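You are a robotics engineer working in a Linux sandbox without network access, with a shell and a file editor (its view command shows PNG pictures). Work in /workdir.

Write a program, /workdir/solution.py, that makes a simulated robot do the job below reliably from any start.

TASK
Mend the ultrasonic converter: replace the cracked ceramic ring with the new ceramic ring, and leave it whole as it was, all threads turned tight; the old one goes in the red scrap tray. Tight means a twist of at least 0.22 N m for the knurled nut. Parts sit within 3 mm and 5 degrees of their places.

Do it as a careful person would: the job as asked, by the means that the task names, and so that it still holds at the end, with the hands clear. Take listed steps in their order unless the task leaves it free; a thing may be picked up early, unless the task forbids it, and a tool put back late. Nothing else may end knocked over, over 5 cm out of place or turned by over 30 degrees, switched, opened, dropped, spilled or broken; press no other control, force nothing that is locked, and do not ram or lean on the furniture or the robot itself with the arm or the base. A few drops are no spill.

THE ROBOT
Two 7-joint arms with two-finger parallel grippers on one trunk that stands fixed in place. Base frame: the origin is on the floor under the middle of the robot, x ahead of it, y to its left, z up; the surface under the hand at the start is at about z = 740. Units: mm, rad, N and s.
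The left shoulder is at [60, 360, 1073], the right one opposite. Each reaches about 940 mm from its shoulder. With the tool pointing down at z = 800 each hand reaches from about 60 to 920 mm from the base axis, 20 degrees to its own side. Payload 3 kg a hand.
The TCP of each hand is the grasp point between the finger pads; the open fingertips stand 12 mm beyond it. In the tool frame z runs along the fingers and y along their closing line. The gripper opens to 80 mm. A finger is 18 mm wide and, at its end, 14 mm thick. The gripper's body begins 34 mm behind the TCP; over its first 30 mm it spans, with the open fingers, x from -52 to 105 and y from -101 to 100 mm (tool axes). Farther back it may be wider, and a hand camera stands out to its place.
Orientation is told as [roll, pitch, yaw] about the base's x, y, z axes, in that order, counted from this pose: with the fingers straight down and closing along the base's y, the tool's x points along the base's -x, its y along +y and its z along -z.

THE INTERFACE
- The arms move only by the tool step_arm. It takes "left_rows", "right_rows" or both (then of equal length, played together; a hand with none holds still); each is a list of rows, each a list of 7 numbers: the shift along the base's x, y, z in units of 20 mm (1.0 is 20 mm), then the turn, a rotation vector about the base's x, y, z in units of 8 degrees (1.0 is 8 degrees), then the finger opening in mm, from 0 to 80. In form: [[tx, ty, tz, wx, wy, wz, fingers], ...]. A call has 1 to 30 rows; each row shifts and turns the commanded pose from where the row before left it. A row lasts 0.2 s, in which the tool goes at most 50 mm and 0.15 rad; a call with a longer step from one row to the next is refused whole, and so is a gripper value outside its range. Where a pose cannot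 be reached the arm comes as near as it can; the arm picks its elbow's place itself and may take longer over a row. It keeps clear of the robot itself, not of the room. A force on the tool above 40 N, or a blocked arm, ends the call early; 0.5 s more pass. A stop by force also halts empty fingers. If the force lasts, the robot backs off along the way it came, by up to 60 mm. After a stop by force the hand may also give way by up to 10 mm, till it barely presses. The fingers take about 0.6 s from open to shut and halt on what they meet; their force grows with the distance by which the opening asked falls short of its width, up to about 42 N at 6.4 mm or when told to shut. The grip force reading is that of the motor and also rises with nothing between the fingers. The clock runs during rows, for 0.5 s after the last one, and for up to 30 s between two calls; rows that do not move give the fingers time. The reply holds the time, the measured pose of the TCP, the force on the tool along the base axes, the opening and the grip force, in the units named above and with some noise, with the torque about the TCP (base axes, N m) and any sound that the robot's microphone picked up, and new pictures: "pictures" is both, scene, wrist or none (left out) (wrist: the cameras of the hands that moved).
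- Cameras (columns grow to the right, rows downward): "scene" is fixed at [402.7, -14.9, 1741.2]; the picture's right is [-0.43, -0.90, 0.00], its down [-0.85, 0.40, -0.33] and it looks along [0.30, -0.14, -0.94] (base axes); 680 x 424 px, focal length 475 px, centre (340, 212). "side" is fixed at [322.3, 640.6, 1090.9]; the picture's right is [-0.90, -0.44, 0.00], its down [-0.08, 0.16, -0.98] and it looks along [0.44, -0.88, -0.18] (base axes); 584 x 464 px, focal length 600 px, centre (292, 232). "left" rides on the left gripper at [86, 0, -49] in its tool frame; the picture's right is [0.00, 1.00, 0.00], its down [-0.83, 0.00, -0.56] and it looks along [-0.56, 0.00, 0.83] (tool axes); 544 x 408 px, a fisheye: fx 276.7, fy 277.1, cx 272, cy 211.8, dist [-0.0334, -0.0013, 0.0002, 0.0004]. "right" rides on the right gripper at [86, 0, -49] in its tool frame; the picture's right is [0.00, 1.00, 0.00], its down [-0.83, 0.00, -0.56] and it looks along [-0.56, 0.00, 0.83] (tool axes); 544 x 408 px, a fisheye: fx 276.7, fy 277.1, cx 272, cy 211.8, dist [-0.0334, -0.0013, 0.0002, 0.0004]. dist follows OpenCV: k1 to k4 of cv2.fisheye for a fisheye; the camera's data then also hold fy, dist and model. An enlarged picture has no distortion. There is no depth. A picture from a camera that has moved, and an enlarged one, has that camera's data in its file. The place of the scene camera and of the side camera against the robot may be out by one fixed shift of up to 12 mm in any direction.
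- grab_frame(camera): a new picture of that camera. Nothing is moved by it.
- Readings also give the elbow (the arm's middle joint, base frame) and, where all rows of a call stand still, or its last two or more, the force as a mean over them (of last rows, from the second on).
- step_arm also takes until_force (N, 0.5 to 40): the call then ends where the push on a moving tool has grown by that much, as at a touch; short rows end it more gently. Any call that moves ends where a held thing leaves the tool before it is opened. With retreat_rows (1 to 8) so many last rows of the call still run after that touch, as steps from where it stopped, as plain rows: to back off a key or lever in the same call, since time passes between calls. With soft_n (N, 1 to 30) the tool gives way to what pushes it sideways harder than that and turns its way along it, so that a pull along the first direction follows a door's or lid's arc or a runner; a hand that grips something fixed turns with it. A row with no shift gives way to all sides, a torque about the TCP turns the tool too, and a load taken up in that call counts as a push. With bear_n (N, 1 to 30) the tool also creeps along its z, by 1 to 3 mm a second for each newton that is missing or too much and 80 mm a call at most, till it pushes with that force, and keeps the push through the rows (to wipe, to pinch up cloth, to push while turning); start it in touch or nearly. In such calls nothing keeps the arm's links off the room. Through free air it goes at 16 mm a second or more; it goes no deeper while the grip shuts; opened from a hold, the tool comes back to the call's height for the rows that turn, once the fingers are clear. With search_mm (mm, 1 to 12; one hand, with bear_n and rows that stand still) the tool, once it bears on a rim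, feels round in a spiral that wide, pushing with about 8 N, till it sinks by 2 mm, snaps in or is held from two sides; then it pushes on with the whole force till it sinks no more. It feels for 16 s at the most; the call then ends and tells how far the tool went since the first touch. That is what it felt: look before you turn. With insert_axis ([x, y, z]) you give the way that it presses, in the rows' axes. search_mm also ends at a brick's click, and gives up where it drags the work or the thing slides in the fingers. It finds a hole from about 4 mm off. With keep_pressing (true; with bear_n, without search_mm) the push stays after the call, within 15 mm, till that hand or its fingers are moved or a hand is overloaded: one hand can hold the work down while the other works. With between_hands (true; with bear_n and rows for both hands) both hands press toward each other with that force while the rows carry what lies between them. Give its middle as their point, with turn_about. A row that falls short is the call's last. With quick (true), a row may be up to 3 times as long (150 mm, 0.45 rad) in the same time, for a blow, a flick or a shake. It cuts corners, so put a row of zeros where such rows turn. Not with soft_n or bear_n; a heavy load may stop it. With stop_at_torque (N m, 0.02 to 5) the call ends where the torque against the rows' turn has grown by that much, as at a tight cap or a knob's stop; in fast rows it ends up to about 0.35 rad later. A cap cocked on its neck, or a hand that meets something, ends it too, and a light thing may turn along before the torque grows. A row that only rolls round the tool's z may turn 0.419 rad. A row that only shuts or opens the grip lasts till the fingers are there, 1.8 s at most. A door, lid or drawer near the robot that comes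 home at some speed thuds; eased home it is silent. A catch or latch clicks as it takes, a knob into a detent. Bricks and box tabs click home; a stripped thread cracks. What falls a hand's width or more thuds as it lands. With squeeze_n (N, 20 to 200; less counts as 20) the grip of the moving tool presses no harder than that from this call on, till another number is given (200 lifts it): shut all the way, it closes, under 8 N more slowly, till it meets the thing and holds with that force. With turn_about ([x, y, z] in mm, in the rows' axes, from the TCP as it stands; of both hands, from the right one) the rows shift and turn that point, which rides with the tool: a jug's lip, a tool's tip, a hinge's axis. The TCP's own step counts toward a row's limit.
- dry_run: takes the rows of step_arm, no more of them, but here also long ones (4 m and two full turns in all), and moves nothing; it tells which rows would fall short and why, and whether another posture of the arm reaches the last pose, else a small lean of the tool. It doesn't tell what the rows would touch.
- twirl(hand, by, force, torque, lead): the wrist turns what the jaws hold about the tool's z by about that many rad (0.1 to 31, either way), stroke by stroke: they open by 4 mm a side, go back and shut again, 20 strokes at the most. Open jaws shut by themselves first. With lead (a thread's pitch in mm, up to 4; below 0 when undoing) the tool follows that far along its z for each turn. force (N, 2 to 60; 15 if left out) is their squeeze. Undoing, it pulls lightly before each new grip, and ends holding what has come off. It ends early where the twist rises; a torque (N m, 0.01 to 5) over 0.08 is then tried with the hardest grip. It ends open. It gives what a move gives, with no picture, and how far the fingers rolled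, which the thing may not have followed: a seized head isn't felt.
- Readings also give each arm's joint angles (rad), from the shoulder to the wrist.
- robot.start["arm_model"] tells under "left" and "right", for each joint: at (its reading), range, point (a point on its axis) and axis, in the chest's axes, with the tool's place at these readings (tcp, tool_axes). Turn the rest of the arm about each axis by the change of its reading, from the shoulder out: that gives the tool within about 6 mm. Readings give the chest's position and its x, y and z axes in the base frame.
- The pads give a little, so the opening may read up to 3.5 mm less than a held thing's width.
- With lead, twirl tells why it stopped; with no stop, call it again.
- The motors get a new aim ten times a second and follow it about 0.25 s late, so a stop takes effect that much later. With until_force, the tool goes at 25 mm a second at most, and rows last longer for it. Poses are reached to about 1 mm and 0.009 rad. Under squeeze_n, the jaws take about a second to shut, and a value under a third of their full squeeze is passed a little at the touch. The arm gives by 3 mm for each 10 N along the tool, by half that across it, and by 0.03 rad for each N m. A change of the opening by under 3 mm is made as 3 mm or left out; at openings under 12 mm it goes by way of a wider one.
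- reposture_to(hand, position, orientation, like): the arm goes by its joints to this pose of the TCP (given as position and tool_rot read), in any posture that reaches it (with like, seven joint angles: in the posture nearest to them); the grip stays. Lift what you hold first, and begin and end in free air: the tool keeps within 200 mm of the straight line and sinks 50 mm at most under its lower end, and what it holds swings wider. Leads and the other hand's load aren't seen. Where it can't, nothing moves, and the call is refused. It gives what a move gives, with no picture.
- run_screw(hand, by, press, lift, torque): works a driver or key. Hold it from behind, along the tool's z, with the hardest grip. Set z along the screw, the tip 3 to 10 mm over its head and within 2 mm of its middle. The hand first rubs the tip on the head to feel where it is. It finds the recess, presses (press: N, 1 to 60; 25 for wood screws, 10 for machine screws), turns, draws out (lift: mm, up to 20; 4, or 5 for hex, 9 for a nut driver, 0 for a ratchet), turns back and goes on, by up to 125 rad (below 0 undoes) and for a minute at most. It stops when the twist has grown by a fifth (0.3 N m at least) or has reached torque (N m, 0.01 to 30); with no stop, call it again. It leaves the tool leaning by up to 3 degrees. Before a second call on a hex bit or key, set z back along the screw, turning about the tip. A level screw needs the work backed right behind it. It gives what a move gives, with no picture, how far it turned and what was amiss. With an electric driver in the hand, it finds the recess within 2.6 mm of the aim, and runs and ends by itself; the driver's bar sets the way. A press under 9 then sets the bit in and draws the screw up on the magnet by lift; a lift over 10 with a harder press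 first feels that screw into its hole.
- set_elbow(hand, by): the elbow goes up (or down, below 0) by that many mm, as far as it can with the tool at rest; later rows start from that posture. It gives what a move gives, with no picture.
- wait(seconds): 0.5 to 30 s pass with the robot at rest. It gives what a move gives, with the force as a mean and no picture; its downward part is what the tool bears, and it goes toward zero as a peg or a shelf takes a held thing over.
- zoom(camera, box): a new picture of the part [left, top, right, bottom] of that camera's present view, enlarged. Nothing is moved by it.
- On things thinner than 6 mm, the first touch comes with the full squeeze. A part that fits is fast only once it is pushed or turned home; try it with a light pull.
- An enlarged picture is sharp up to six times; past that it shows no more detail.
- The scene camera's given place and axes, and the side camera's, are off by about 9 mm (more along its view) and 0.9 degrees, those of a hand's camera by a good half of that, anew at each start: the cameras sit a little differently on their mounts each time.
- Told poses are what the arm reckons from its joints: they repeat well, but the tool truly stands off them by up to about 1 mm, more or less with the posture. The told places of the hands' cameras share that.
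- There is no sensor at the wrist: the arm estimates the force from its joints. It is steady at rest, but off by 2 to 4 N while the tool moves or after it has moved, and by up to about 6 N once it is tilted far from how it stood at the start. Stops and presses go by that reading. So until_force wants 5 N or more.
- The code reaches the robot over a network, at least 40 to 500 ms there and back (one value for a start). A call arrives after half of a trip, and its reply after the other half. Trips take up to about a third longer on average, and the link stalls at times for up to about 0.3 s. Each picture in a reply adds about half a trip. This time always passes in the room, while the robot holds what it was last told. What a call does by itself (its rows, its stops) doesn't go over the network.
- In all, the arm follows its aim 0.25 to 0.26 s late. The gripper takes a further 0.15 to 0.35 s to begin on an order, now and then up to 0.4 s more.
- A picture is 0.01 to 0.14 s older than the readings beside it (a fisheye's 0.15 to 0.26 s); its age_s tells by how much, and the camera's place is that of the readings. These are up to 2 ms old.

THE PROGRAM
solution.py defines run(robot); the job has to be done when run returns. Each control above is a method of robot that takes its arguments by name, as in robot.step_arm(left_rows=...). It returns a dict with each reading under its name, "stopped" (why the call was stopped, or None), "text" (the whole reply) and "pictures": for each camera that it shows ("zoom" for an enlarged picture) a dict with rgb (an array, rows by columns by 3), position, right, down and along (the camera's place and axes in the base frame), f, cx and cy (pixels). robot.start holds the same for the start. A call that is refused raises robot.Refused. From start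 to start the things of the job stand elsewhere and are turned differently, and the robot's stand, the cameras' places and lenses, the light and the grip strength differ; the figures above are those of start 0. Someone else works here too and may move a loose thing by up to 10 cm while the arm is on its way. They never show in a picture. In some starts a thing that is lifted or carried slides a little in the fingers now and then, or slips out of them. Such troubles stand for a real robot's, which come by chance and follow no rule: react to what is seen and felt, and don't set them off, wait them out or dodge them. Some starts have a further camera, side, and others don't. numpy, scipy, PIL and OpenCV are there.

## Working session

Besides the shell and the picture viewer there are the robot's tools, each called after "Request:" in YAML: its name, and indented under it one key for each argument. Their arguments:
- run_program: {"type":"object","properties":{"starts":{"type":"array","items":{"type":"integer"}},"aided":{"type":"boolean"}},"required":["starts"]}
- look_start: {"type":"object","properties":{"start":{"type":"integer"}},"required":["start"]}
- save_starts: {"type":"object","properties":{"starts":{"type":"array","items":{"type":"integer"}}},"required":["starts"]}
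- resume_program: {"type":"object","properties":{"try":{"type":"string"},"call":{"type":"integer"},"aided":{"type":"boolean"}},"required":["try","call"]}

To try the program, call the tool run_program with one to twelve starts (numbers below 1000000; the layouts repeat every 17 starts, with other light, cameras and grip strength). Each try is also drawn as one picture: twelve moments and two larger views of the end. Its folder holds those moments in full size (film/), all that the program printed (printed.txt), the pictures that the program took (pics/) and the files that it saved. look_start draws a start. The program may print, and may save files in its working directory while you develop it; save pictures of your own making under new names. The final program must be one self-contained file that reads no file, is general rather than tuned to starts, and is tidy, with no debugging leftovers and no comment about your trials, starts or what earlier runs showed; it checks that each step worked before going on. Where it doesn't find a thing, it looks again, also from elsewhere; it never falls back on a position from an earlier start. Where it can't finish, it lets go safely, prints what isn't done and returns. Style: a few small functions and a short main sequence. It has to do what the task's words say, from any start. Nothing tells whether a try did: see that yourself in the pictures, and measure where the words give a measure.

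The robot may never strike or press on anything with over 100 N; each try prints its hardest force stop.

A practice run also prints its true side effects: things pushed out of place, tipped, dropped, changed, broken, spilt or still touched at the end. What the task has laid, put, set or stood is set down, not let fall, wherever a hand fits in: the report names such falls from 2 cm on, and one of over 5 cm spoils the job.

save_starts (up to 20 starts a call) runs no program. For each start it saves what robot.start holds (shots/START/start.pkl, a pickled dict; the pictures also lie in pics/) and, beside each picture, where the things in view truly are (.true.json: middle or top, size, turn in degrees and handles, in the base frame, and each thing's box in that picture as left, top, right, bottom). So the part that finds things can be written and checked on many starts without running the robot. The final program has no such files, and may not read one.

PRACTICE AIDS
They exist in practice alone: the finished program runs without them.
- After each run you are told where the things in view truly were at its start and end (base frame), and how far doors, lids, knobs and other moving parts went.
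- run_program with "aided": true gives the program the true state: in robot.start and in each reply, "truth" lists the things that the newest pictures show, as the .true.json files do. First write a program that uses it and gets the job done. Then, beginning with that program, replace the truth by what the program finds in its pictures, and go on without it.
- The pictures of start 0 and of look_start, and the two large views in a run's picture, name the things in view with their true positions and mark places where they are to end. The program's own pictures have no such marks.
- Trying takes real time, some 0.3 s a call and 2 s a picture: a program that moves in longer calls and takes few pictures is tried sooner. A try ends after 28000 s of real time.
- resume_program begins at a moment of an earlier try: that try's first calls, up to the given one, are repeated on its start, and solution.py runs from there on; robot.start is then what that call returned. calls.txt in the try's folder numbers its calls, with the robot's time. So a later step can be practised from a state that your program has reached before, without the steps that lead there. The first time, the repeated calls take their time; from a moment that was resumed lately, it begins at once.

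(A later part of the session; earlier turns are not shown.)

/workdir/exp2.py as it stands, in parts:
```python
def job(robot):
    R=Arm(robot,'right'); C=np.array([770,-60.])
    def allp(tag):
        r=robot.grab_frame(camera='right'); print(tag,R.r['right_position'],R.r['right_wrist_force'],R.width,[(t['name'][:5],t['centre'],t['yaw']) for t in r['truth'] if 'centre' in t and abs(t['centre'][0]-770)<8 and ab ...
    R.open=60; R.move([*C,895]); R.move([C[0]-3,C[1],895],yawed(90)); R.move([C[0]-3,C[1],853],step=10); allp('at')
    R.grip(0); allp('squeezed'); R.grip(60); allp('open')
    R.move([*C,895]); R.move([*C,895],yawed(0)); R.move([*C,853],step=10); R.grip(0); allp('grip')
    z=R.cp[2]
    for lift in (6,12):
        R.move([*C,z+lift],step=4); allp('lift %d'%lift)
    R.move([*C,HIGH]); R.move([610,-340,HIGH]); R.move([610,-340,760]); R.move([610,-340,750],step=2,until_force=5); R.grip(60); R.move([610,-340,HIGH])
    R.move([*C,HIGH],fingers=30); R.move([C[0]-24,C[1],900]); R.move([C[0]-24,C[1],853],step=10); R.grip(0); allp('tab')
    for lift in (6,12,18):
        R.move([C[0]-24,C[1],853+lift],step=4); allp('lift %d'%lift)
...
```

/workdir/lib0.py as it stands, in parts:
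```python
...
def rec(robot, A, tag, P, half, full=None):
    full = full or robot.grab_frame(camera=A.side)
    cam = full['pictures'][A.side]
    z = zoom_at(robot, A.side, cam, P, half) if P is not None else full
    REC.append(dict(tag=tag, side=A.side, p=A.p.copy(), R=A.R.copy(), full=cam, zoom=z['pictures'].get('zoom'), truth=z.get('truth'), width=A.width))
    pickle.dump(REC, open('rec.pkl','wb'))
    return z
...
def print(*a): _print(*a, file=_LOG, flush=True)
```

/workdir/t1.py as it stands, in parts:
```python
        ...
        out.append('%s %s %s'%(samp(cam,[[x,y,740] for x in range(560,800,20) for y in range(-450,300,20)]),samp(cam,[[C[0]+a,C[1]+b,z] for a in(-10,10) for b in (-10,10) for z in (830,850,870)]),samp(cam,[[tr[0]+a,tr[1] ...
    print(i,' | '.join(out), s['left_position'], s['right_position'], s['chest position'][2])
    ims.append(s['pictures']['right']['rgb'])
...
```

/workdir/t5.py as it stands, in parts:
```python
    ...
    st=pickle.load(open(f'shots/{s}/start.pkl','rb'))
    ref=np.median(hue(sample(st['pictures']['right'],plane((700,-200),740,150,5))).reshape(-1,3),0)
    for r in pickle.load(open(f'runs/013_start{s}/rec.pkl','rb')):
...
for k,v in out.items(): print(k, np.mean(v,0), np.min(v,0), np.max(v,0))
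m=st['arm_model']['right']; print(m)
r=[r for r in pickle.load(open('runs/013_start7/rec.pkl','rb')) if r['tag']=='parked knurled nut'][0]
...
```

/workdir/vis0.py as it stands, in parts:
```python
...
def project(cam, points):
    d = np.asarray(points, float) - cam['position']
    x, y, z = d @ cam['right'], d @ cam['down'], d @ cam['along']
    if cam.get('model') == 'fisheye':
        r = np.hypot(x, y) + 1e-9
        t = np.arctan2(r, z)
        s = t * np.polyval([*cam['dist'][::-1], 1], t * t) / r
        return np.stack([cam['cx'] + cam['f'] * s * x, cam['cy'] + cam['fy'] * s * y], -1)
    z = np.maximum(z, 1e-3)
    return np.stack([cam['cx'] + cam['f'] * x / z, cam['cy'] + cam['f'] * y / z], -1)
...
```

View /workdir/v/a.png

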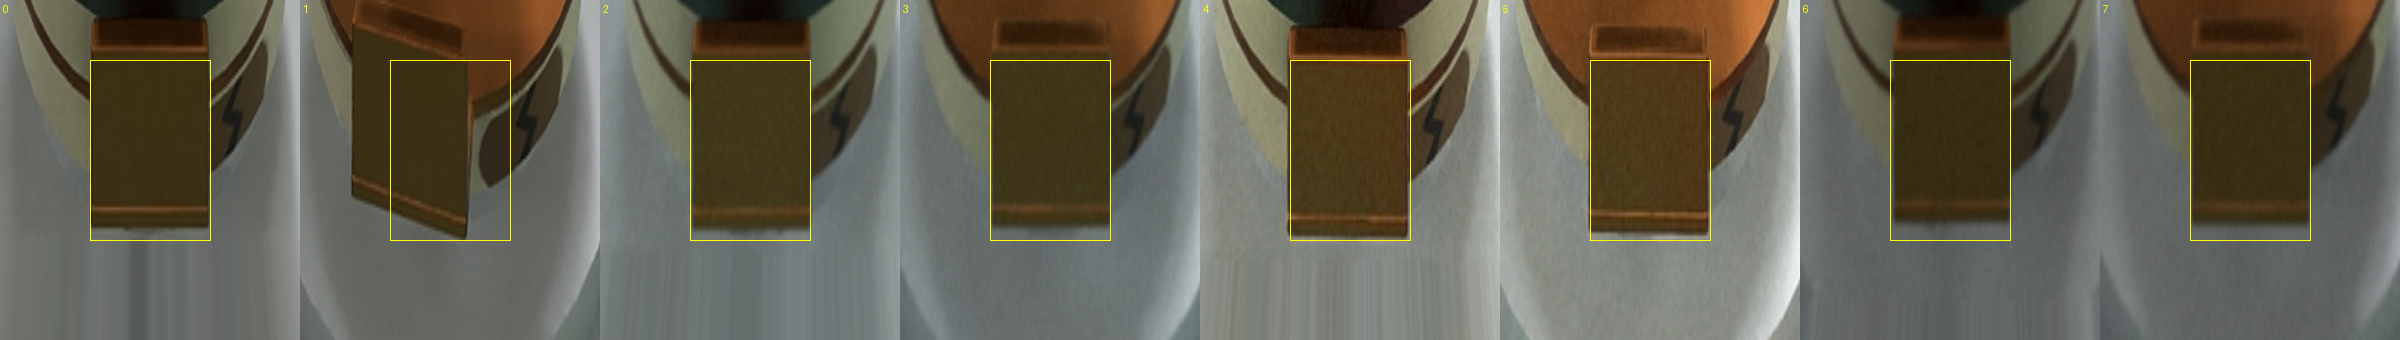

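```bash
mkdir -p /workdir/src && cd /workdir && cat > src/a_head.py <<'E'
"""Mends the ultrasonic converter: strips it down to the cracked ring, swaps that, and builds it up again.

Lengths are in mm and angles in rad. x and y are those of the base frame; z counts from the table top.
"""
from collections import namedtuple
from itertools import product

import cv2
import numpy as np
from scipy import ndimage
from scipy.optimize import least_squares
from scipy.spatial.transform import Rotation

# Hues are log(red / green) and log(blue / green), counted from the hue of the table.
GREEN, BLUE, RED = (0.0, 0.0), (-0.19, 0.69), (1.32, 0.19)
STEEL, CREAM, COPPER = (0.24, 0.2), (0.3, 0.0), (0.77, -0.45)

# rims: the (height, radii) of the circles seen from above, the broad face first; seat: the height of the
# part's foot in the converter; grip: the height of the TCP over that foot; width: what the jaws close on.
Part = namedtuple('Part', 'name rims hue seat grip width')
RING_RIMS = ((8, (19, 7.5)),)
COVER = Part('cover', ((78, (28, 10)), (94, (10, 6))), BLUE, 72, 91.5, 20)
NUT = Part('nut', ((14, (15, 5.4)),), STEEL, 124, 15.5, 30)
BLOCK = Part('back block', ((18, (19, 7.5)),), STEEL, 106, 17, 38)
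UPPER_RING = Part('upper ring', RING_RIMS, CREAM, 98, 14.5, 38)
ELECTRODE = Part('electrode', ((2, (19, 7.5)),), COPPER, 96, 17, 12)
LOWER_RING = Part('lower ring', RING_RIMS, CREAM, 88, 14.5, 38)
NEW_RING = LOWER_RING._replace(name='new ring')
STACK = (COVER, NUT, BLOCK, UPPER_RING, ELECTRODE, LOWER_RING)
UPTURNED_NUT_RIMS = ((11, (15, 9.5)), (14, (5.4,)))

KNOB_TOP, STUD_TIP, TAB_RADIUS = 166, 140, 23.7
TRAY_FLOOR, TRAY_RIM, STAND_FOOT = 4, 30, 10
PITCH, TWIST = 1.5, 0.35        # of the nut: mm a turn, and the N m to which it is tightened
FINGERTIP = 12                  # how far the fingers reach beyond the TCP
LOWEST = STUD_TIP - 34          # of the TCP over the stud, whose tip then all but touches the palm
HIGH = 190                      # of the TCP, where the empty hand clears everything
TRIES = 6


class Setback(Exception):
    """A step did not work out, and may be tried again."""


class Unfinished(Exception):
    """A step failed for good."""
E
cat > src/b_vision.py <<'E'


# ---------------------------------------------------------------- seeing

def heading(angle):
    return np.array([np.cos(angle), np.sin(angle)])


def wrapped(angle):
    return (angle + np.pi) % (2 * np.pi) - np.pi


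def distance(a, b):
    return np.linalg.norm(np.subtract(a, b), axis=-1)


def project(cam, points):
    """The pixels at which a camera sees points."""
    rays = np.asarray(points, float) - cam['position']
    x, y, z = rays @ cam['right'], rays @ cam['down'], rays @ cam['along']
    if cam.get('model') == 'fisheye':
        r = np.hypot(x, y) + 1e-9
        angle = np.arctan2(r, z)
        scale = angle * np.polyval([*cam['dist'][::-1], 1], angle ** 2) / r
    else:
        scale = 1 / np.maximum(z, 1e-3)
    return np.stack([cam['cx'] + cam['f'] * scale * x, cam['cy'] + cam.get('fy', cam['f']) * scale * y], -1)


def remounted(cam, mount):
    """The camera, shifted and turned along its own axes by the six numbers of mount."""
    axes = np.column_stack([cam['right'], cam['down'], cam['along']])
    right, down, along = (axes @ Rotation.from_rotvec(mount[3:]).as_matrix()).T
    return dict(cam, position=cam['position'] + axes @ mount[:3], right=right, down=down, along=along)


def plane(xy, z, reach, step):
    """A level square grid of points round xy."""
    offsets = np.arange(-round(reach / step), round(reach / step) + 1) * step
    x, y = np.meshgrid(xy[0] + offsets, xy[1] + offsets, indexing='ij')
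    return np.stack([x, y, np.full(x.shape, z)], -1)


def colours(cam, grid):
    """The logarithms of red, green and blue where the camera sees a grid of points."""
    pixels = project(cam, grid).astype(np.float32)
    return np.log(cv2.remap(cam['rgb'].astype(np.float32), pixels, None, cv2.INTER_LINEAR) + 8)


def hues(cam, grid):
    seen = colours(cam, grid)
    return seen[..., ::2] - seen[..., 1:2] - cam.get('table_hue', 0)


def shows(cam, grid, hue):
    """Where on the grid the camera sees that hue; the strong ones fade more in shadow."""
    return distance(hues(cam, grid), hue) < 0.08 + 0.35 * distance(hue, STEEL) * (hue != CREAM)


def rim_map(cam, rims, xy, foot, reach, step):
    """How well the picture's edges follow these circles, from 0 to 1, for each middle on a grid round xy."""
    maps = []
    for height, radii in rims:
        pad = int(max(radii) / step) + 6
        view = colours(cam, plane(xy, foot + height, (round(reach / step) + pad) * step, step))
        gx, gy = np.gradient(cv2.GaussianBlur(view, (0, 0), 1.2), axis=(0, 1))
        xx, yy, cross = (gx * gx).sum(2), (gy * gy).sum(2), 2 * (gx * gy).sum(2)
        strength = xx + yy + 0.025 ** 2
        x, y = np.mgrid[-pad:pad + 1, -pad:pad + 1]
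        band = sum(np.exp(-0.5 * (np.hypot(x, y) - r / step) ** 2) / np.sqrt(r) for r in radii)
        band, angle = band / band.sum(), 2 * np.arctan2(y, x)
        match = (cv2.filter2D((xx - yy) / strength, -1, band * np.cos(angle))
                 + cv2.filter2D(cross / strength, -1, band * np.sin(angle)))
        maps.append(match[pad:-pad, pad:-pad])
    return np.mean(maps, 0)


def fit_rims(cam, rims, xy, foot, reach, step=0.25):
    """The best match of the circles within reach of xy, and their middle there."""
    match = rim_map(cam, rims, xy, foot, reach, step)
    best = np.unravel_index(match.argmax(), match.shape)
    near = distance(np.moveaxis(np.indices(match.shape), 0, -1), best) < 4
    top = ndimage.center_of_mass(near * (np.maximum(match - 0.8 * match.max(), 0) + 1e-9))
    return match.max(), xy + (np.array(top) - len(match) // 2) * step


def face(part, xy, foot):
    """A grid over the part's broad face, and which of its points lie well inside that face."""
    height, (outer, inner) = part.rims[0]
    grid = plane(xy, foot + height, outer, 0.5)
    radius = distance(grid[..., :2], xy)
    return grid, (radius > inner + 2) & (radius < outer - 2)


def has_hue(cam, part, xy, foot):
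    grid, inside = face(part, xy, foot)
    return shows(cam, grid, part.hue)[inside].mean() > 0.4


def is_cracked(cam, ring, xy, foot):
    """Whether dark lines cross the ring's face, left and right of where stud and tab may hide it."""
    grid, inside = face(ring, xy, foot)
    across = heading(np.arctan2(*(xy - cam['position'][:2])[::-1]) + np.pi / 2)
    light = colours(cam, grid)[..., 1][inside & (abs((grid[..., :2] - xy) @ across) > 10)]
    return np.mean(light < np.median(light) - 0.5) > 0.01


def tab_angle(cam, xy, foot):
    """The direction in which the electrode's tab stands from its middle."""
    angles = np.radians(np.arange(0, 360, 0.25))[:, None]
    outline = [(u, 2) for u in np.arange(20, 24.5, 0.5)] + [(24.5, z) for z in np.arange(1, 17)]

    def coppery(sides):
        u, z, v = np.array([(*point, side) for point in outline for side in sides]).T
        x, y = u * np.cos(angles) - v * np.sin(angles), u * np.sin(angles) + v * np.cos(angles)
        hue = hues(cam, np.stack([xy[0] + x, xy[1] + y, foot + z + 0 * x], -1))
        return np.clip((hue[..., 0] - hue[..., 1] - 0.45) / 0.3, 0, 1).mean(1)

    match = coppery(np.arange(-5.75, 6, 0.5)) + coppery([-5.7, -5.1, 5.1, 5.7]) - coppery([-6.9, -6.3, 6.3, 6.9])
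    return angles[ndimage.gaussian_filter1d(match, 3, mode='wrap').argmax(), 0]


def spot_cover(cams):
    """Roughly where the blue cover stands: the upright column that is blue in most pictures, or None."""
    grids = [plane((700, 0), z, 450, 4) for z in (80, 100, 120, 140)]
    blue = np.mean([shows(cam, grid, BLUE) for cam in cams for grid in grids], 0)
    blue = ndimage.uniform_filter(blue, 9)
    return grids[0][np.unravel_index(blue.argmax(), blue.shape)][:2] if blue.max() > 0.5 else None


def fit_mount(views, xy):
    """How the hand camera truly sits and where the knob is, from pictures of it; also the typical misfit."""
    fitted = np.array([0, 0, 0, 0, 0, 0, *xy], float)
    for reach, step in ((24, 0.5), (5, 0.25), (2, 0.2)):
        cams = [remounted(view, fitted[:6]) for view in views]
        knobs = [fit_rims(cam, COVER.rims[1:], fitted[6:], COVER.seat, reach, step)[1] for cam in cams]
        pixels = [project(cam, [*knob, KNOB_TOP]) for cam, knob in zip(cams, knobs)]

        def misfit(guess):
            knob = [*guess[6:], KNOB_TOP]
            off = [(project(remounted(view, guess[:6]), knob) - pixel) * distance(view['position'], knob) / view['f']
                   for view, pixel in zip(views, pixels)]
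            return np.concatenate([*off, guess[:3] / 25, guess[3:6] * 25])

        fit = least_squares(misfit, fitted, loss='soft_l1', f_scale=0.2, x_scale='jac')
        fitted = fit.x
    return fitted[:6], fitted[6:], np.percentile(abs(fit.fun[:-6]), 80)


def spot_parts(cam, part):
    """The places on the table at which the picture seems to show such a part."""
    middle, radius = cam['position'][:2], part.rims[0][1][0]
    match = rim_map(cam, part.rims, middle, 1, 340, 1)
    places = []
    for xy in plane(middle, 0, 340, 1)[(match > 0.4) & (match == ndimage.maximum_filter(match, 21)), :2]:
        around = plane(xy, 0, radius + 35, 2)
        lies_free = np.mean(shows(cam, around, GREEN) | shows(cam, around, RED)) > 0.3
        if lies_free and has_hue(cam, part, xy, 1):
            places.append(xy)
    return places


def hull(mask):
    """The convex hull of the mask's largest patch."""
    labels, count = ndimage.label(mask)
    filled = np.zeros(mask.shape, np.uint8)
    if count:
        patch = np.argwhere(labels == 1 + np.bincount(labels.ravel())[1:].argmax())
        cv2.fillConvexPoly(filled, cv2.convexHull(patch[:, ::-1].astype(np.int32)), 1)
    return filled > 0


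def spot_tray(cam):
    """The middle of the red tray and the direction of its long sides, or None."""
    grid = plane(cam['position'], TRAY_RIM, 400, 2)
    inside = grid[hull(shows(cam, grid, RED)), :2].astype(np.float32)
    if len(inside) < 2000:
        return None
    middle, (length, width), degrees = cv2.minAreaRect(inside)
    return np.array(middle), np.radians(degrees + 90 * (width > length))


class Room:
    """What stands on the table in one picture, as maps of the distance to it (below 0 within it)."""
    STEP = 2

    def __init__(self, cam, without=None):
        self.grid = plane(cam['position'], 0, 520, self.STEP)
        bare = shows(cam, self.grid, GREEN)
        table, tray = hull(bare), hull(shows(cam, self.grid, RED))
        things = ndimage.binary_opening(table & ~bare & ~ndimage.binary_dilation(tray), iterations=2)
        if without is not None:
            things &= ~self.outline(cam, *without)
        labels, _ = ndimage.label(things)
        large = np.bincount(labels.ravel())[labels] * self.STEP ** 2 > 3500
        rim = hull(shows(cam, self.grid + [0, 0, TRAY_RIM], RED))
        self.tall = self.distances(things & large)
        self.low = self.distances(things | rim & ~ndimage.binary_erosion(rim, iterations=3))
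        self.bare = self.distances(things | tray)
        self.edge = self.distances(~table)

    def outline(self, cam, part, xy):
        """The piece of the table that a part at xy hides, with a margin."""
        height, radius = max(part.rims[-1][0], 18), part.rims[0][1][0] + (13 if part == ELECTRODE else 7)
        eye = cam['position']
        scales = eye[2] / (eye[2] - np.linspace(0, height, 8))
        return np.any([distance(self.grid[..., :2], eye[:2] + s * (xy - eye[:2])) < s * radius for s in scales], 0)

    def distances(self, taken):
        return (ndimage.distance_transform_edt(~taken) - ndimage.distance_transform_edt(taken)) * self.STEP

    def least(self, distances, points):
        cells = ((points[:, :2] - self.grid[0, 0, :2]) / self.STEP).round().astype(int).clip(0, len(self.grid) - 1)
        return distances[tuple(cells.T)].min()

    def clearance(self, xy, turn, width):
        """How far the hand at xy, opened for that width, stays from everything: its body from tall things only."""
        body = [*product((-52, -20, 10, 40), np.linspace(-101, 101, 9), [-34]), *product((70, 105), (-40, 0, 40), [-34])]
        fingers = [(x, side * (width / 2 + y), 0) for x in (-9, 9) for side in (-1, 1) for y in (5, 15, 26)]
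        return min(self.least(distances, np.array(points) @ tool_axes(turn).T + [*xy, 0])
                   for distances, points in ((self.tall, body), (self.low, fingers)))
E
cat > src/c_arm.py <<'E'


# ---------------------------------------------------------------- moving

def tool_axes(turn):
    """The tool's axes as columns, for [roll, pitch, yaw]."""
    return Rotation.from_euler('xyz', turn).as_matrix() @ np.diag([-1.0, 1.0, -1.0])


def upright(yaw):
    return np.array([0.0, 0.0, yaw])


class Arm:
    """One arm with its gripper and camera. A pose is x, y, z, roll, pitch and yaw."""

    def __init__(self, robot, side):
        self.robot, self.side = robot, side
        model = robot.start['arm_model'][side]
        self.shoulder = np.add(model['point'][0], robot.start['chest position'])
        self.wrist_range = model['range'][6]
        self.table_z = 740.0
        self.mount = np.zeros(6)
        self.table_hue = table_hue(robot.start['pictures'][side])
        self.opening = 80.0
        self.load = None
        self.note(robot.start, halted=True)

    def note(self, reply, halted):
        """Takes in a reply. Where a call halted, the robot's aim is where the tool got to."""
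        self.reply = reply
        self.pose = np.array(reply[f'{self.side}_position'] + reply[f'{self.side}_tool_rot'], float)
        joints = reply[f'{self.side}_joint angles']
        wound = joints[0] + joints[2] - joints[6]
        self.pose[5] = wound + wrapped(self.pose[5] - wound)
        self.pose[2] -= self.table_z
        if halted:
            self.aim = self.pose.copy()

    def step(self, rows, pictures='none', **options):
        rows = [[*map(float, row), float(self.opening)] for row in rows]
        reply = self.robot.step_arm(**{f'{self.side}_rows': rows}, pictures=pictures, **options)
        self.note(reply, halted=bool(reply['stopped']) or 'bear_n' in options)
        return reply['stopped']

    def move(self, xy=None, z=None, turn=None, speed=170, feel=None):
        """Goes straight to a pose. With feel (N) it stops at a touch, and tells whether there was one."""
        goal = self.aim.copy()
        for where, value in ((slice(2), xy), (2, z), (slice(3, 6), turn)):
            if value is not None:
                goal[where] = value
        count = 1 + int(max(distance(goal[:3], self.aim[:3]) / (0.2 * speed), abs(goal - self.aim)[3:].sum() / 0.14))
        poses = np.linspace(self.aim, goal, count + 1)
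        turns = Rotation.from_euler('xyz', poses[:, 3:])
        rows = np.hstack([np.diff(poses[:, :3], axis=0) / 20, (turns[1:] * turns[:-1].inv()).as_rotvec(degrees=True) / 8])
        self.aim, stopped = goal, None
        while len(rows) and not stopped:
            stopped, rows = self.step(rows[:30], **({'until_force': feel} if feel else {})), rows[30:]
        if self.load and not self.holds(self.load):
            raise Setback(f'the {self.load.name} slipped from the fingers')
        if stopped and not feel:
            raise Setback(f'the {self.side} arm was {stopped}')
        return bool(stopped)

    def go(self, xy=None, z=None, turn=None, feel=None):
        """Moves through free air, and makes sure that the tool arrives."""
        if self.move(xy, z, turn, speed=25 if feel else 170, feel=feel):
            raise Setback(f'the {self.side} hand met something')
        if distance(self.pose[:3], self.aim[:3]) > 6 or distance(self.pose[3:], self.aim[3:]) > 0.06:
            raise Setback(f'the {self.side} hand fell short')

    def settle(self, xy):
        """Trims the aim until the tool stands over xy."""
        for _ in range(4):
            if distance(self.pose[:2], xy) > 0.35:
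                self.move(self.aim[:2] + 0.7 * (xy - self.pose[:2]))

    def lower(self, z):
        """Feels its way down until the tool bears on something, or is at z."""
        if self.move(z=z, speed=15, feel=5):
            self.move(z=z, speed=10, feel=7)

    def grip(self, opening):
        self.opening = min(opening, 80)
        self.step([np.zeros(6)])

    def holds(self, part):
        width, force = self.reply[f'{self.side}_gripper_width'], self.reply[f'{self.side}_finger_force']
        return force > 8 and abs(width - (part.width - 1)) < 2.5

    def seize(self, part):
        self.grip(0)
        if not self.holds(part):
            raise Setback(f'the fingers missed the {part.name}')
        self.load = part

    def release(self):
        part, self.load = self.load, None
        self.grip(part.width + 10)

    def twirl(self, by, torque):
        """Turns the nut with the hardest grip; tells why that stopped and how far the fingers rolled."""
        reply = self.robot.twirl(hand=self.side, by=by, force=60, torque=torque, lead=PITCH * np.sign(by))
        self.note(reply, halted=True)
        self.opening = 0 if self.holds(NUT) else NUT.width + 16
        return reply['stopped'] or '', reply['fingers rolled']

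    def camera(self, picture):
        """A picture of this hand's camera, with its place put right."""
        cam = dict(picture, position=np.subtract(picture['position'], [0, 0, self.table_z]), table_hue=self.table_hue)
        return remounted(cam, self.mount)

    def look(self, point=None, radius=40):
        """A picture from the hand at rest: the whole view, or what lies within radius of a point."""
        self.step([np.zeros(6)], pictures='wrist')
        cam = self.camera(self.reply['pictures'][self.side])
        if point is None:
            return cam
        size = np.array(cam['rgb'].shape[1::-1])
        half = min(int(radius * cam['f'] / distance(cam['position'], point)), size[1] // 2)
        u, v = project(cam, point).clip(half, size - half).astype(int).tolist()
        return self.camera(self.robot.zoom(camera=self.side, box=[u - half, v - half, u + half, v + half])['pictures']['zoom'])

    def bearing(self, xy):
        return np.arctan2(*(xy - self.shoulder[:2])[::-1])

    def reaches(self, xy, z, turn):
        """Whether the wrist comes there with the elbow still bent, and can turn the hand that way."""
        along = tool_axes(turn)[:, 2]
        out = np.array([*xy, z + self.table_z]) - 207 * along - self.shoulder
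        stretch = np.hypot(out @ along, np.linalg.norm(np.cross(out, along)) - 88)
        return 330 < stretch < 708 and self.wrist_range[0] + 0.5 < self.bearing(xy) - turn[2] < self.wrist_range[1] - 0.3

    def towards(self, xy):
        """The place nearest to xy over which the upright hand comes with ease."""
        return self.shoulder[:2] + heading(self.bearing(xy)) * min(distance(xy, self.shoulder[:2]), 770)

    def rest(self):
        """Takes the hand up and out to its own side."""
        home = np.array([480, self.shoulder[1]])
        if distance(self.aim[:2], home) > 10:
            self.go(z=max(self.aim[2], 260))
            self.go(home, 360, upright(0))


def table_hue(picture):
    return np.median(hues(picture, plane((680, -50), 740, 180, 4)), axis=(0, 1))
E
python3 - <<'E'
import pickle
s=pickle.load(open('/workdir/shots/0/start.pkl','rb'))
print([ (k,type(v).__name__) for k,v in s.items()]); print({k:type(v).__name__ for k,v in s['pictures']['right'].items()}); print(s['arm_model']['left']['range'][6])
r=pickle.load(open('/workdir/runs/013_start0/rec.pkl','rb'))[0]; print({k:(v if k!='rgb' else v.shape) for k,v in r['zoom'].items()})
E
```

```text
[('stopped', 'NoneType'), ('text', 'str'), ('t', 'float'), ('left_position', 'list'), ('left_tool_rot', 'list'), ('left_wrist_force', 'list'), ('left_wrist_torque', 'list'), ('left_gripper_width', 'float'), ('left_finger_force', 'float'), ('left_joint angles', 'list'), ('left_elbow', 'list'), ('right_position', 'list'), ('right_tool_rot', 'list'), ('right_wrist_force', 'list'), ('right_wrist_torque', 'list'), ('right_gripper_width', 'float'), ('right_finger_force', 'float'), ('right_joint angles', 'list'), ('right_elbow', 'list'), ('chest position', 'list'), ('chest axes', 'list'), ('pictures', 'dict'),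 ('arm_model', 'dict')]
{'position': 'ndarray', 'right': 'ndarray', 'down': 'ndarray', 'along': 'ndarray', 'f': 'float', 'cx': 'float', 'cy': 'float', 'fy': 'float', 'dist': 'ndarray', 'model': 'str', 'age_s': 'float', 'rgb': 'ndarray'}
[-3.64774, 2.07694]
{'position': array([683.5, -60.9, 977.6]), 'right': array([1.2e-03, 1.0e+00, 5.0e-04]), 'down': array([ 0.8277, -0.0012,  0.5612]), 'along': array([ 5.612e-01, -3.000e-04, -8.277e-01]), 'f': 497.0, 'cx': 267.9, 'cy': 191.1, 'age_s': 0.167, 'rgb': (544, 544, 3)}
```

```bash
cd /workdir && ls && cat src/a_head.py src/b_vision.py
```

```text
exp.py
exp2.py
lib0.py
mounts.pkl
pics
runs
sheet.py
shots
solution.py
src
start0
t1.py
t2.py
t3.py
t4.py
t5.py
t6.py
top.py
v
vis0.py
"""Mends the ultrasonic converter: strips it down to the cracked ring, swaps that, and builds it up again.

Lengths are in mm and angles in rad. x and y are those of the base frame; z counts from the table top.
"""
from collections import namedtuple
from itertools import product

import cv2
import numpy as np
from scipy import ndimage
from scipy.optimize import least_squares
from scipy.spatial.transform import Rotation

# Hues are log(red / green) and log(blue / green), counted from the hue of the table.
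GREEN, BLUE, RED = (0.0, 0.0), (-0.19, 0.69), (1.32, 0.19)
STEEL, CREAM, COPPER = (0.24, 0.2), (0.3, 0.0), (0.77, -0.45)

# rims: the (height, radii) of the circles seen from above, the broad face first; seat: the height of the
# part's foot in the converter; grip: the height of the TCP over that foot; width: what the jaws close on.
Part = namedtuple('Part', 'name rims hue seat grip width')
RING_RIMS = ((8, (19, 7.5)),)
COVER = Part('cover', ((78, (28, 10)), (94, (10, 6))), BLUE, 72, 91.5, 20)
NUT = Part('nut', ((14, (15, 5.4)),), STEEL, 124, 15.5, 30)
BLOCK = Part('back block', ((18, (19, 7.5)),), STEEL, 106, 17, 38)
UPPER_RING = Part('upper ring', RING_RIMS, CREAM, 98, 14.5, 38)
ELECTRODE = Part('electrode', ((2, (19, 7.5)),), COPPER, 96, 17, 12)
LOWER_RING = Part('lower ring', RING_RIMS, CREAM, 88, 14.5, 38)
NEW_RING = LOWER_RING._replace(name='new ring')
STACK = (COVER, NUT, BLOCK, UPPER_RING, ELECTRODE, LOWER_RING)
UPTURNED_NUT_RIMS = ((11, (15, 9.5)), (14, (5.4,)))

KNOB_TOP, STUD_TIP, TAB_RADIUS = 166, 140, 23.7
TRAY_FLOOR, TRAY_RIM, STAND_FOOT = 4, 30, 10
PITCH, TWIST = 1.5, 0.35        # of the nut: mm a turn, and the N m to which it is tightened
FINGERTIP = 12                  # how far the fingers reach beyond the TCP
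LOWEST = STUD_TIP - 34          # of the TCP over the stud, whose tip then all but touches the palm
HIGH = 190                      # of the TCP, where the empty hand clears everything
TRIES = 6


class Setback(Exception):
    """A step did not work out, and may be tried again."""


class Unfinished(Exception):
    """A step failed for good."""


# ---------------------------------------------------------------- seeing

def heading(angle):
    return np.array([np.cos(angle), np.sin(angle)])


def wrapped(angle):
    return (angle + np.pi) % (2 * np.pi) - np.pi


def distance(a, b):
    return np.linalg.norm(np.subtract(a, b), axis=-1)


def project(cam, points):
    """The pixels at which a camera sees points."""
    rays = np.asarray(points, float) - cam['position']
    x, y, z = rays @ cam['right'], rays @ cam['down'], rays @ cam['along']
    if cam.get('model') == 'fisheye':
        r = np.hypot(x, y) + 1e-9
        angle = np.arctan2(r, z)
        scale = angle * np.polyval([*cam['dist'][::-1], 1], angle ** 2) / r
    else:
        scale = 1 / np.maximum(z, 1e-3)
    return np.stack([cam['cx'] + cam['f'] * scale * x, cam['cy'] + cam.get('fy', cam['f']) * scale * y], -1)


def remounted(cam, mount):
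    """The camera, shifted and turned along its own axes by the six numbers of mount."""
    axes = np.column_stack([cam['right'], cam['down'], cam['along']])
    right, down, along = (axes @ Rotation.from_rotvec(mount[3:]).as_matrix()).T
    return dict(cam, position=cam['position'] + axes @ mount[:3], right=right, down=down, along=along)


def plane(xy, z, reach, step):
    """A level square grid of points round xy."""
    offsets = np.arange(-round(reach / step), round(reach / step) + 1) * step
    x, y = np.meshgrid(xy[0] + offsets, xy[1] + offsets, indexing='ij')
    return np.stack([x, y, np.full(x.shape, z)], -1)


def colours(cam, grid):
    """The logarithms of red, green and blue where the camera sees a grid of points."""
    pixels = project(cam, grid).astype(np.float32)
    return np.log(cv2.remap(cam['rgb'].astype(np.float32), pixels, None, cv2.INTER_LINEAR) + 8)


def hues(cam, grid):
    seen = colours(cam, grid)
    return seen[..., ::2] - seen[..., 1:2] - cam.get('table_hue', 0)


def shows(cam, grid, hue):
    """Where on the grid the camera sees that hue; the strong ones fade more in shadow."""
    return distance(hues(cam, grid), hue) < 0.08 + 0.35 * distance(hue, STEEL) * (hue != CREAM)


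def rim_map(cam, rims, xy, foot, reach, step):
    """How well the picture's edges follow these circles, from 0 to 1, for each middle on a grid round xy."""
    maps = []
    for height, radii in rims:
        pad = int(max(radii) / step) + 6
        view = colours(cam, plane(xy, foot + height, (round(reach / step) + pad) * step, step))
        gx, gy = np.gradient(cv2.GaussianBlur(view, (0, 0), 1.2), axis=(0, 1))
        xx, yy, cross = (gx * gx).sum(2), (gy * gy).sum(2), 2 * (gx * gy).sum(2)
        strength = xx + yy + 0.025 ** 2
        x, y = np.mgrid[-pad:pad + 1, -pad:pad + 1]
        band = sum(np.exp(-0.5 * (np.hypot(x, y) - r / step) ** 2) / np.sqrt(r) for r in radii)
        band, angle = band / band.sum(), 2 * np.arctan2(y, x)
        match = (cv2.filter2D((xx - yy) / strength, -1, band * np.cos(angle))
                 + cv2.filter2D(cross / strength, -1, band * np.sin(angle)))
        maps.append(match[pad:-pad, pad:-pad])
    return np.mean(maps, 0)


def fit_rims(cam, rims, xy, foot, reach, step=0.25):
    """The best match of the circles within reach of xy, and their middle there."""
    match = rim_map(cam, rims, xy, foot, reach, step)
    best = np.unravel_index(match.argmax(), match.shape)
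    near = distance(np.moveaxis(np.indices(match.shape), 0, -1), best) < 4
    top = ndimage.center_of_mass(near * (np.maximum(match - 0.8 * match.max(), 0) + 1e-9))
    return match.max(), xy + (np.array(top) - len(match) // 2) * step


def face(part, xy, foot):
    """A grid over the part's broad face, and which of its points lie well inside that face."""
    height, (outer, inner) = part.rims[0]
    grid = plane(xy, foot + height, outer, 0.5)
    radius = distance(grid[..., :2], xy)
    return grid, (radius > inner + 2) & (radius < outer - 2)


def has_hue(cam, part, xy, foot):
    grid, inside = face(part, xy, foot)
    return shows(cam, grid, part.hue)[inside].mean() > 0.4


def is_cracked(cam, ring, xy, foot):
    """Whether dark lines cross the ring's face, left and right of where stud and tab may hide it."""
    grid, inside = face(ring, xy, foot)
    across = heading(np.arctan2(*(xy - cam['position'][:2])[::-1]) + np.pi / 2)
    light = colours(cam, grid)[..., 1][inside & (abs((grid[..., :2] - xy) @ across) > 10)]
    return np.mean(light < np.median(light) - 0.5) > 0.01


def tab_angle(cam, xy, foot):
    """The direction in which the electrode's tab stands from its middle."""
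    angles = np.radians(np.arange(0, 360, 0.25))[:, None]
    outline = [(u, 2) for u in np.arange(20, 24.5, 0.5)] + [(24.5, z) for z in np.arange(1, 17)]

    def coppery(sides):
        u, z, v = np.array([(*point, side) for point in outline for side in sides]).T
        x, y = u * np.cos(angles) - v * np.sin(angles), u * np.sin(angles) + v * np.cos(angles)
        hue = hues(cam, np.stack([xy[0] + x, xy[1] + y, foot + z + 0 * x], -1))
        return np.clip((hue[..., 0] - hue[..., 1] - 0.45) / 0.3, 0, 1).mean(1)

    match = coppery(np.arange(-5.75, 6, 0.5)) + coppery([-5.7, -5.1, 5.1, 5.7]) - coppery([-6.9, -6.3, 6.3, 6.9])
    return angles[ndimage.gaussian_filter1d(match, 3, mode='wrap').argmax(), 0]


def spot_cover(cams):
    """Roughly where the blue cover stands: the upright column that is blue in most pictures, or None."""
    grids = [plane((700, 0), z, 450, 4) for z in (80, 100, 120, 140)]
    blue = np.mean([shows(cam, grid, BLUE) for cam in cams for grid in grids], 0)
    blue = ndimage.uniform_filter(blue, 9)
    return grids[0][np.unravel_index(blue.argmax(), blue.shape)][:2] if blue.max() > 0.5 else None


def fit_mount(views, xy):
    """How the hand camera truly sits and where the knob is, from pictures of it; also the typical misfit."""
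    fitted = np.array([0, 0, 0, 0, 0, 0, *xy], float)
    for reach, step in ((24, 0.5), (5, 0.25), (2, 0.2)):
        cams = [remounted(view, fitted[:6]) for view in views]
        knobs = [fit_rims(cam, COVER.rims[1:], fitted[6:], COVER.seat, reach, step)[1] for cam in cams]
        pixels = [project(cam, [*knob, KNOB_TOP]) for cam, knob in zip(cams, knobs)]

        def misfit(guess):
            knob = [*guess[6:], KNOB_TOP]
            off = [(project(remounted(view, guess[:6]), knob) - pixel) * distance(view['position'], knob) / view['f']
                   for view, pixel in zip(views, pixels)]
            return np.concatenate([*off, guess[:3] / 25, guess[3:6] * 25])

        fit = least_squares(misfit, fitted, loss='soft_l1', f_scale=0.2, x_scale='jac')
        fitted = fit.x
    return fitted[:6], fitted[6:], np.percentile(abs(fit.fun[:-6]), 80)


def spot_parts(cam, part):
    """The places on the table at which the picture seems to show such a part."""
    middle, radius = cam['position'][:2], part.rims[0][1][0]
    match = rim_map(cam, part.rims, middle, 1, 340, 1)
    places = []
    for xy in plane(middle, 0, 340, 1)[(match > 0.4) & (match == ndimage.maximum_filter(match, 21)), :2]:
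        around = plane(xy, 0, radius + 35, 2)
        lies_free = np.mean(shows(cam, around, GREEN) | shows(cam, around, RED)) > 0.3
        if lies_free and has_hue(cam, part, xy, 1):
            places.append(xy)
    return places


def hull(mask):
    """The convex hull of the mask's largest patch."""
    labels, count = ndimage.label(mask)
    filled = np.zeros(mask.shape, np.uint8)
    if count:
        patch = np.argwhere(labels == 1 + np.bincount(labels.ravel())[1:].argmax())
        cv2.fillConvexPoly(filled, cv2.convexHull(patch[:, ::-1].astype(np.int32)), 1)
    return filled > 0


def spot_tray(cam):
    """The middle of the red tray and the direction of its long sides, or None."""
    grid = plane(cam['position'], TRAY_RIM, 400, 2)
    inside = grid[hull(shows(cam, grid, RED)), :2].astype(np.float32)
    if len(inside) < 2000:
        return None
    middle, (length, width), degrees = cv2.minAreaRect(inside)
    return np.array(middle), np.radians(degrees + 90 * (width > length))


class Room:
    """What stands on the table in one picture, as maps of the distance to it (below 0 within it)."""
    STEP = 2

    def __init__(self, cam, without=None):
        self.grid = plane(cam['position'], 0, 520, self.STEP)
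        bare = shows(cam, self.grid, GREEN)
        table, tray = hull(bare), hull(shows(cam, self.grid, RED))
        things = ndimage.binary_opening(table & ~bare & ~ndimage.binary_dilation(tray), iterations=2)
        if without is not None:
            things &= ~self.outline(cam, *without)
        labels, _ = ndimage.label(things)
        large = np.bincount(labels.ravel())[labels] * self.STEP ** 2 > 3500
        rim = hull(shows(cam, self.grid + [0, 0, TRAY_RIM], RED))
        self.tall = self.distances(things & large)
        self.low = self.distances(things | rim & ~ndimage.binary_erosion(rim, iterations=3))
        self.bare = self.distances(things | tray)
        self.edge = self.distances(~table)

    def outline(self, cam, part, xy):
        """The piece of the table that a part at xy hides, with a margin."""
        height, radius = max(part.rims[-1][0], 18), part.rims[0][1][0] + (13 if part == ELECTRODE else 7)
        eye = cam['position']
        scales = eye[2] / (eye[2] - np.linspace(0, height, 8))
        return np.any([distance(self.grid[..., :2], eye[:2] + s * (xy - eye[:2])) < s * radius for s in scales], 0)

    def distances(self, taken):
        return (ndimage.distance_transform_edt(~taken) - ndimage.distance_transform_edt(taken)) * self.STEP

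    def least(self, distances, points):
        cells = ((points[:, :2] - self.grid[0, 0, :2]) / self.STEP).round().astype(int).clip(0, len(self.grid) - 1)
        return distances[tuple(cells.T)].min()

    def clearance(self, xy, turn, width):
        """How far the hand at xy, opened for that width, stays from everything: its body from tall things only."""
        body = [*product((-52, -20, 10, 40), np.linspace(-101, 101, 9), [-34]), *product((70, 105), (-40, 0, 40), [-34])]
        fingers = [(x, side * (width / 2 + y), 0) for x in (-9, 9) for side in (-1, 1) for y in (5, 15, 26)]
        return min(self.least(distances, np.array(points) @ tool_axes(turn).T + [*xy, 0])
                   for distances, points in ((self.tall, body), (self.low, fingers)))
```

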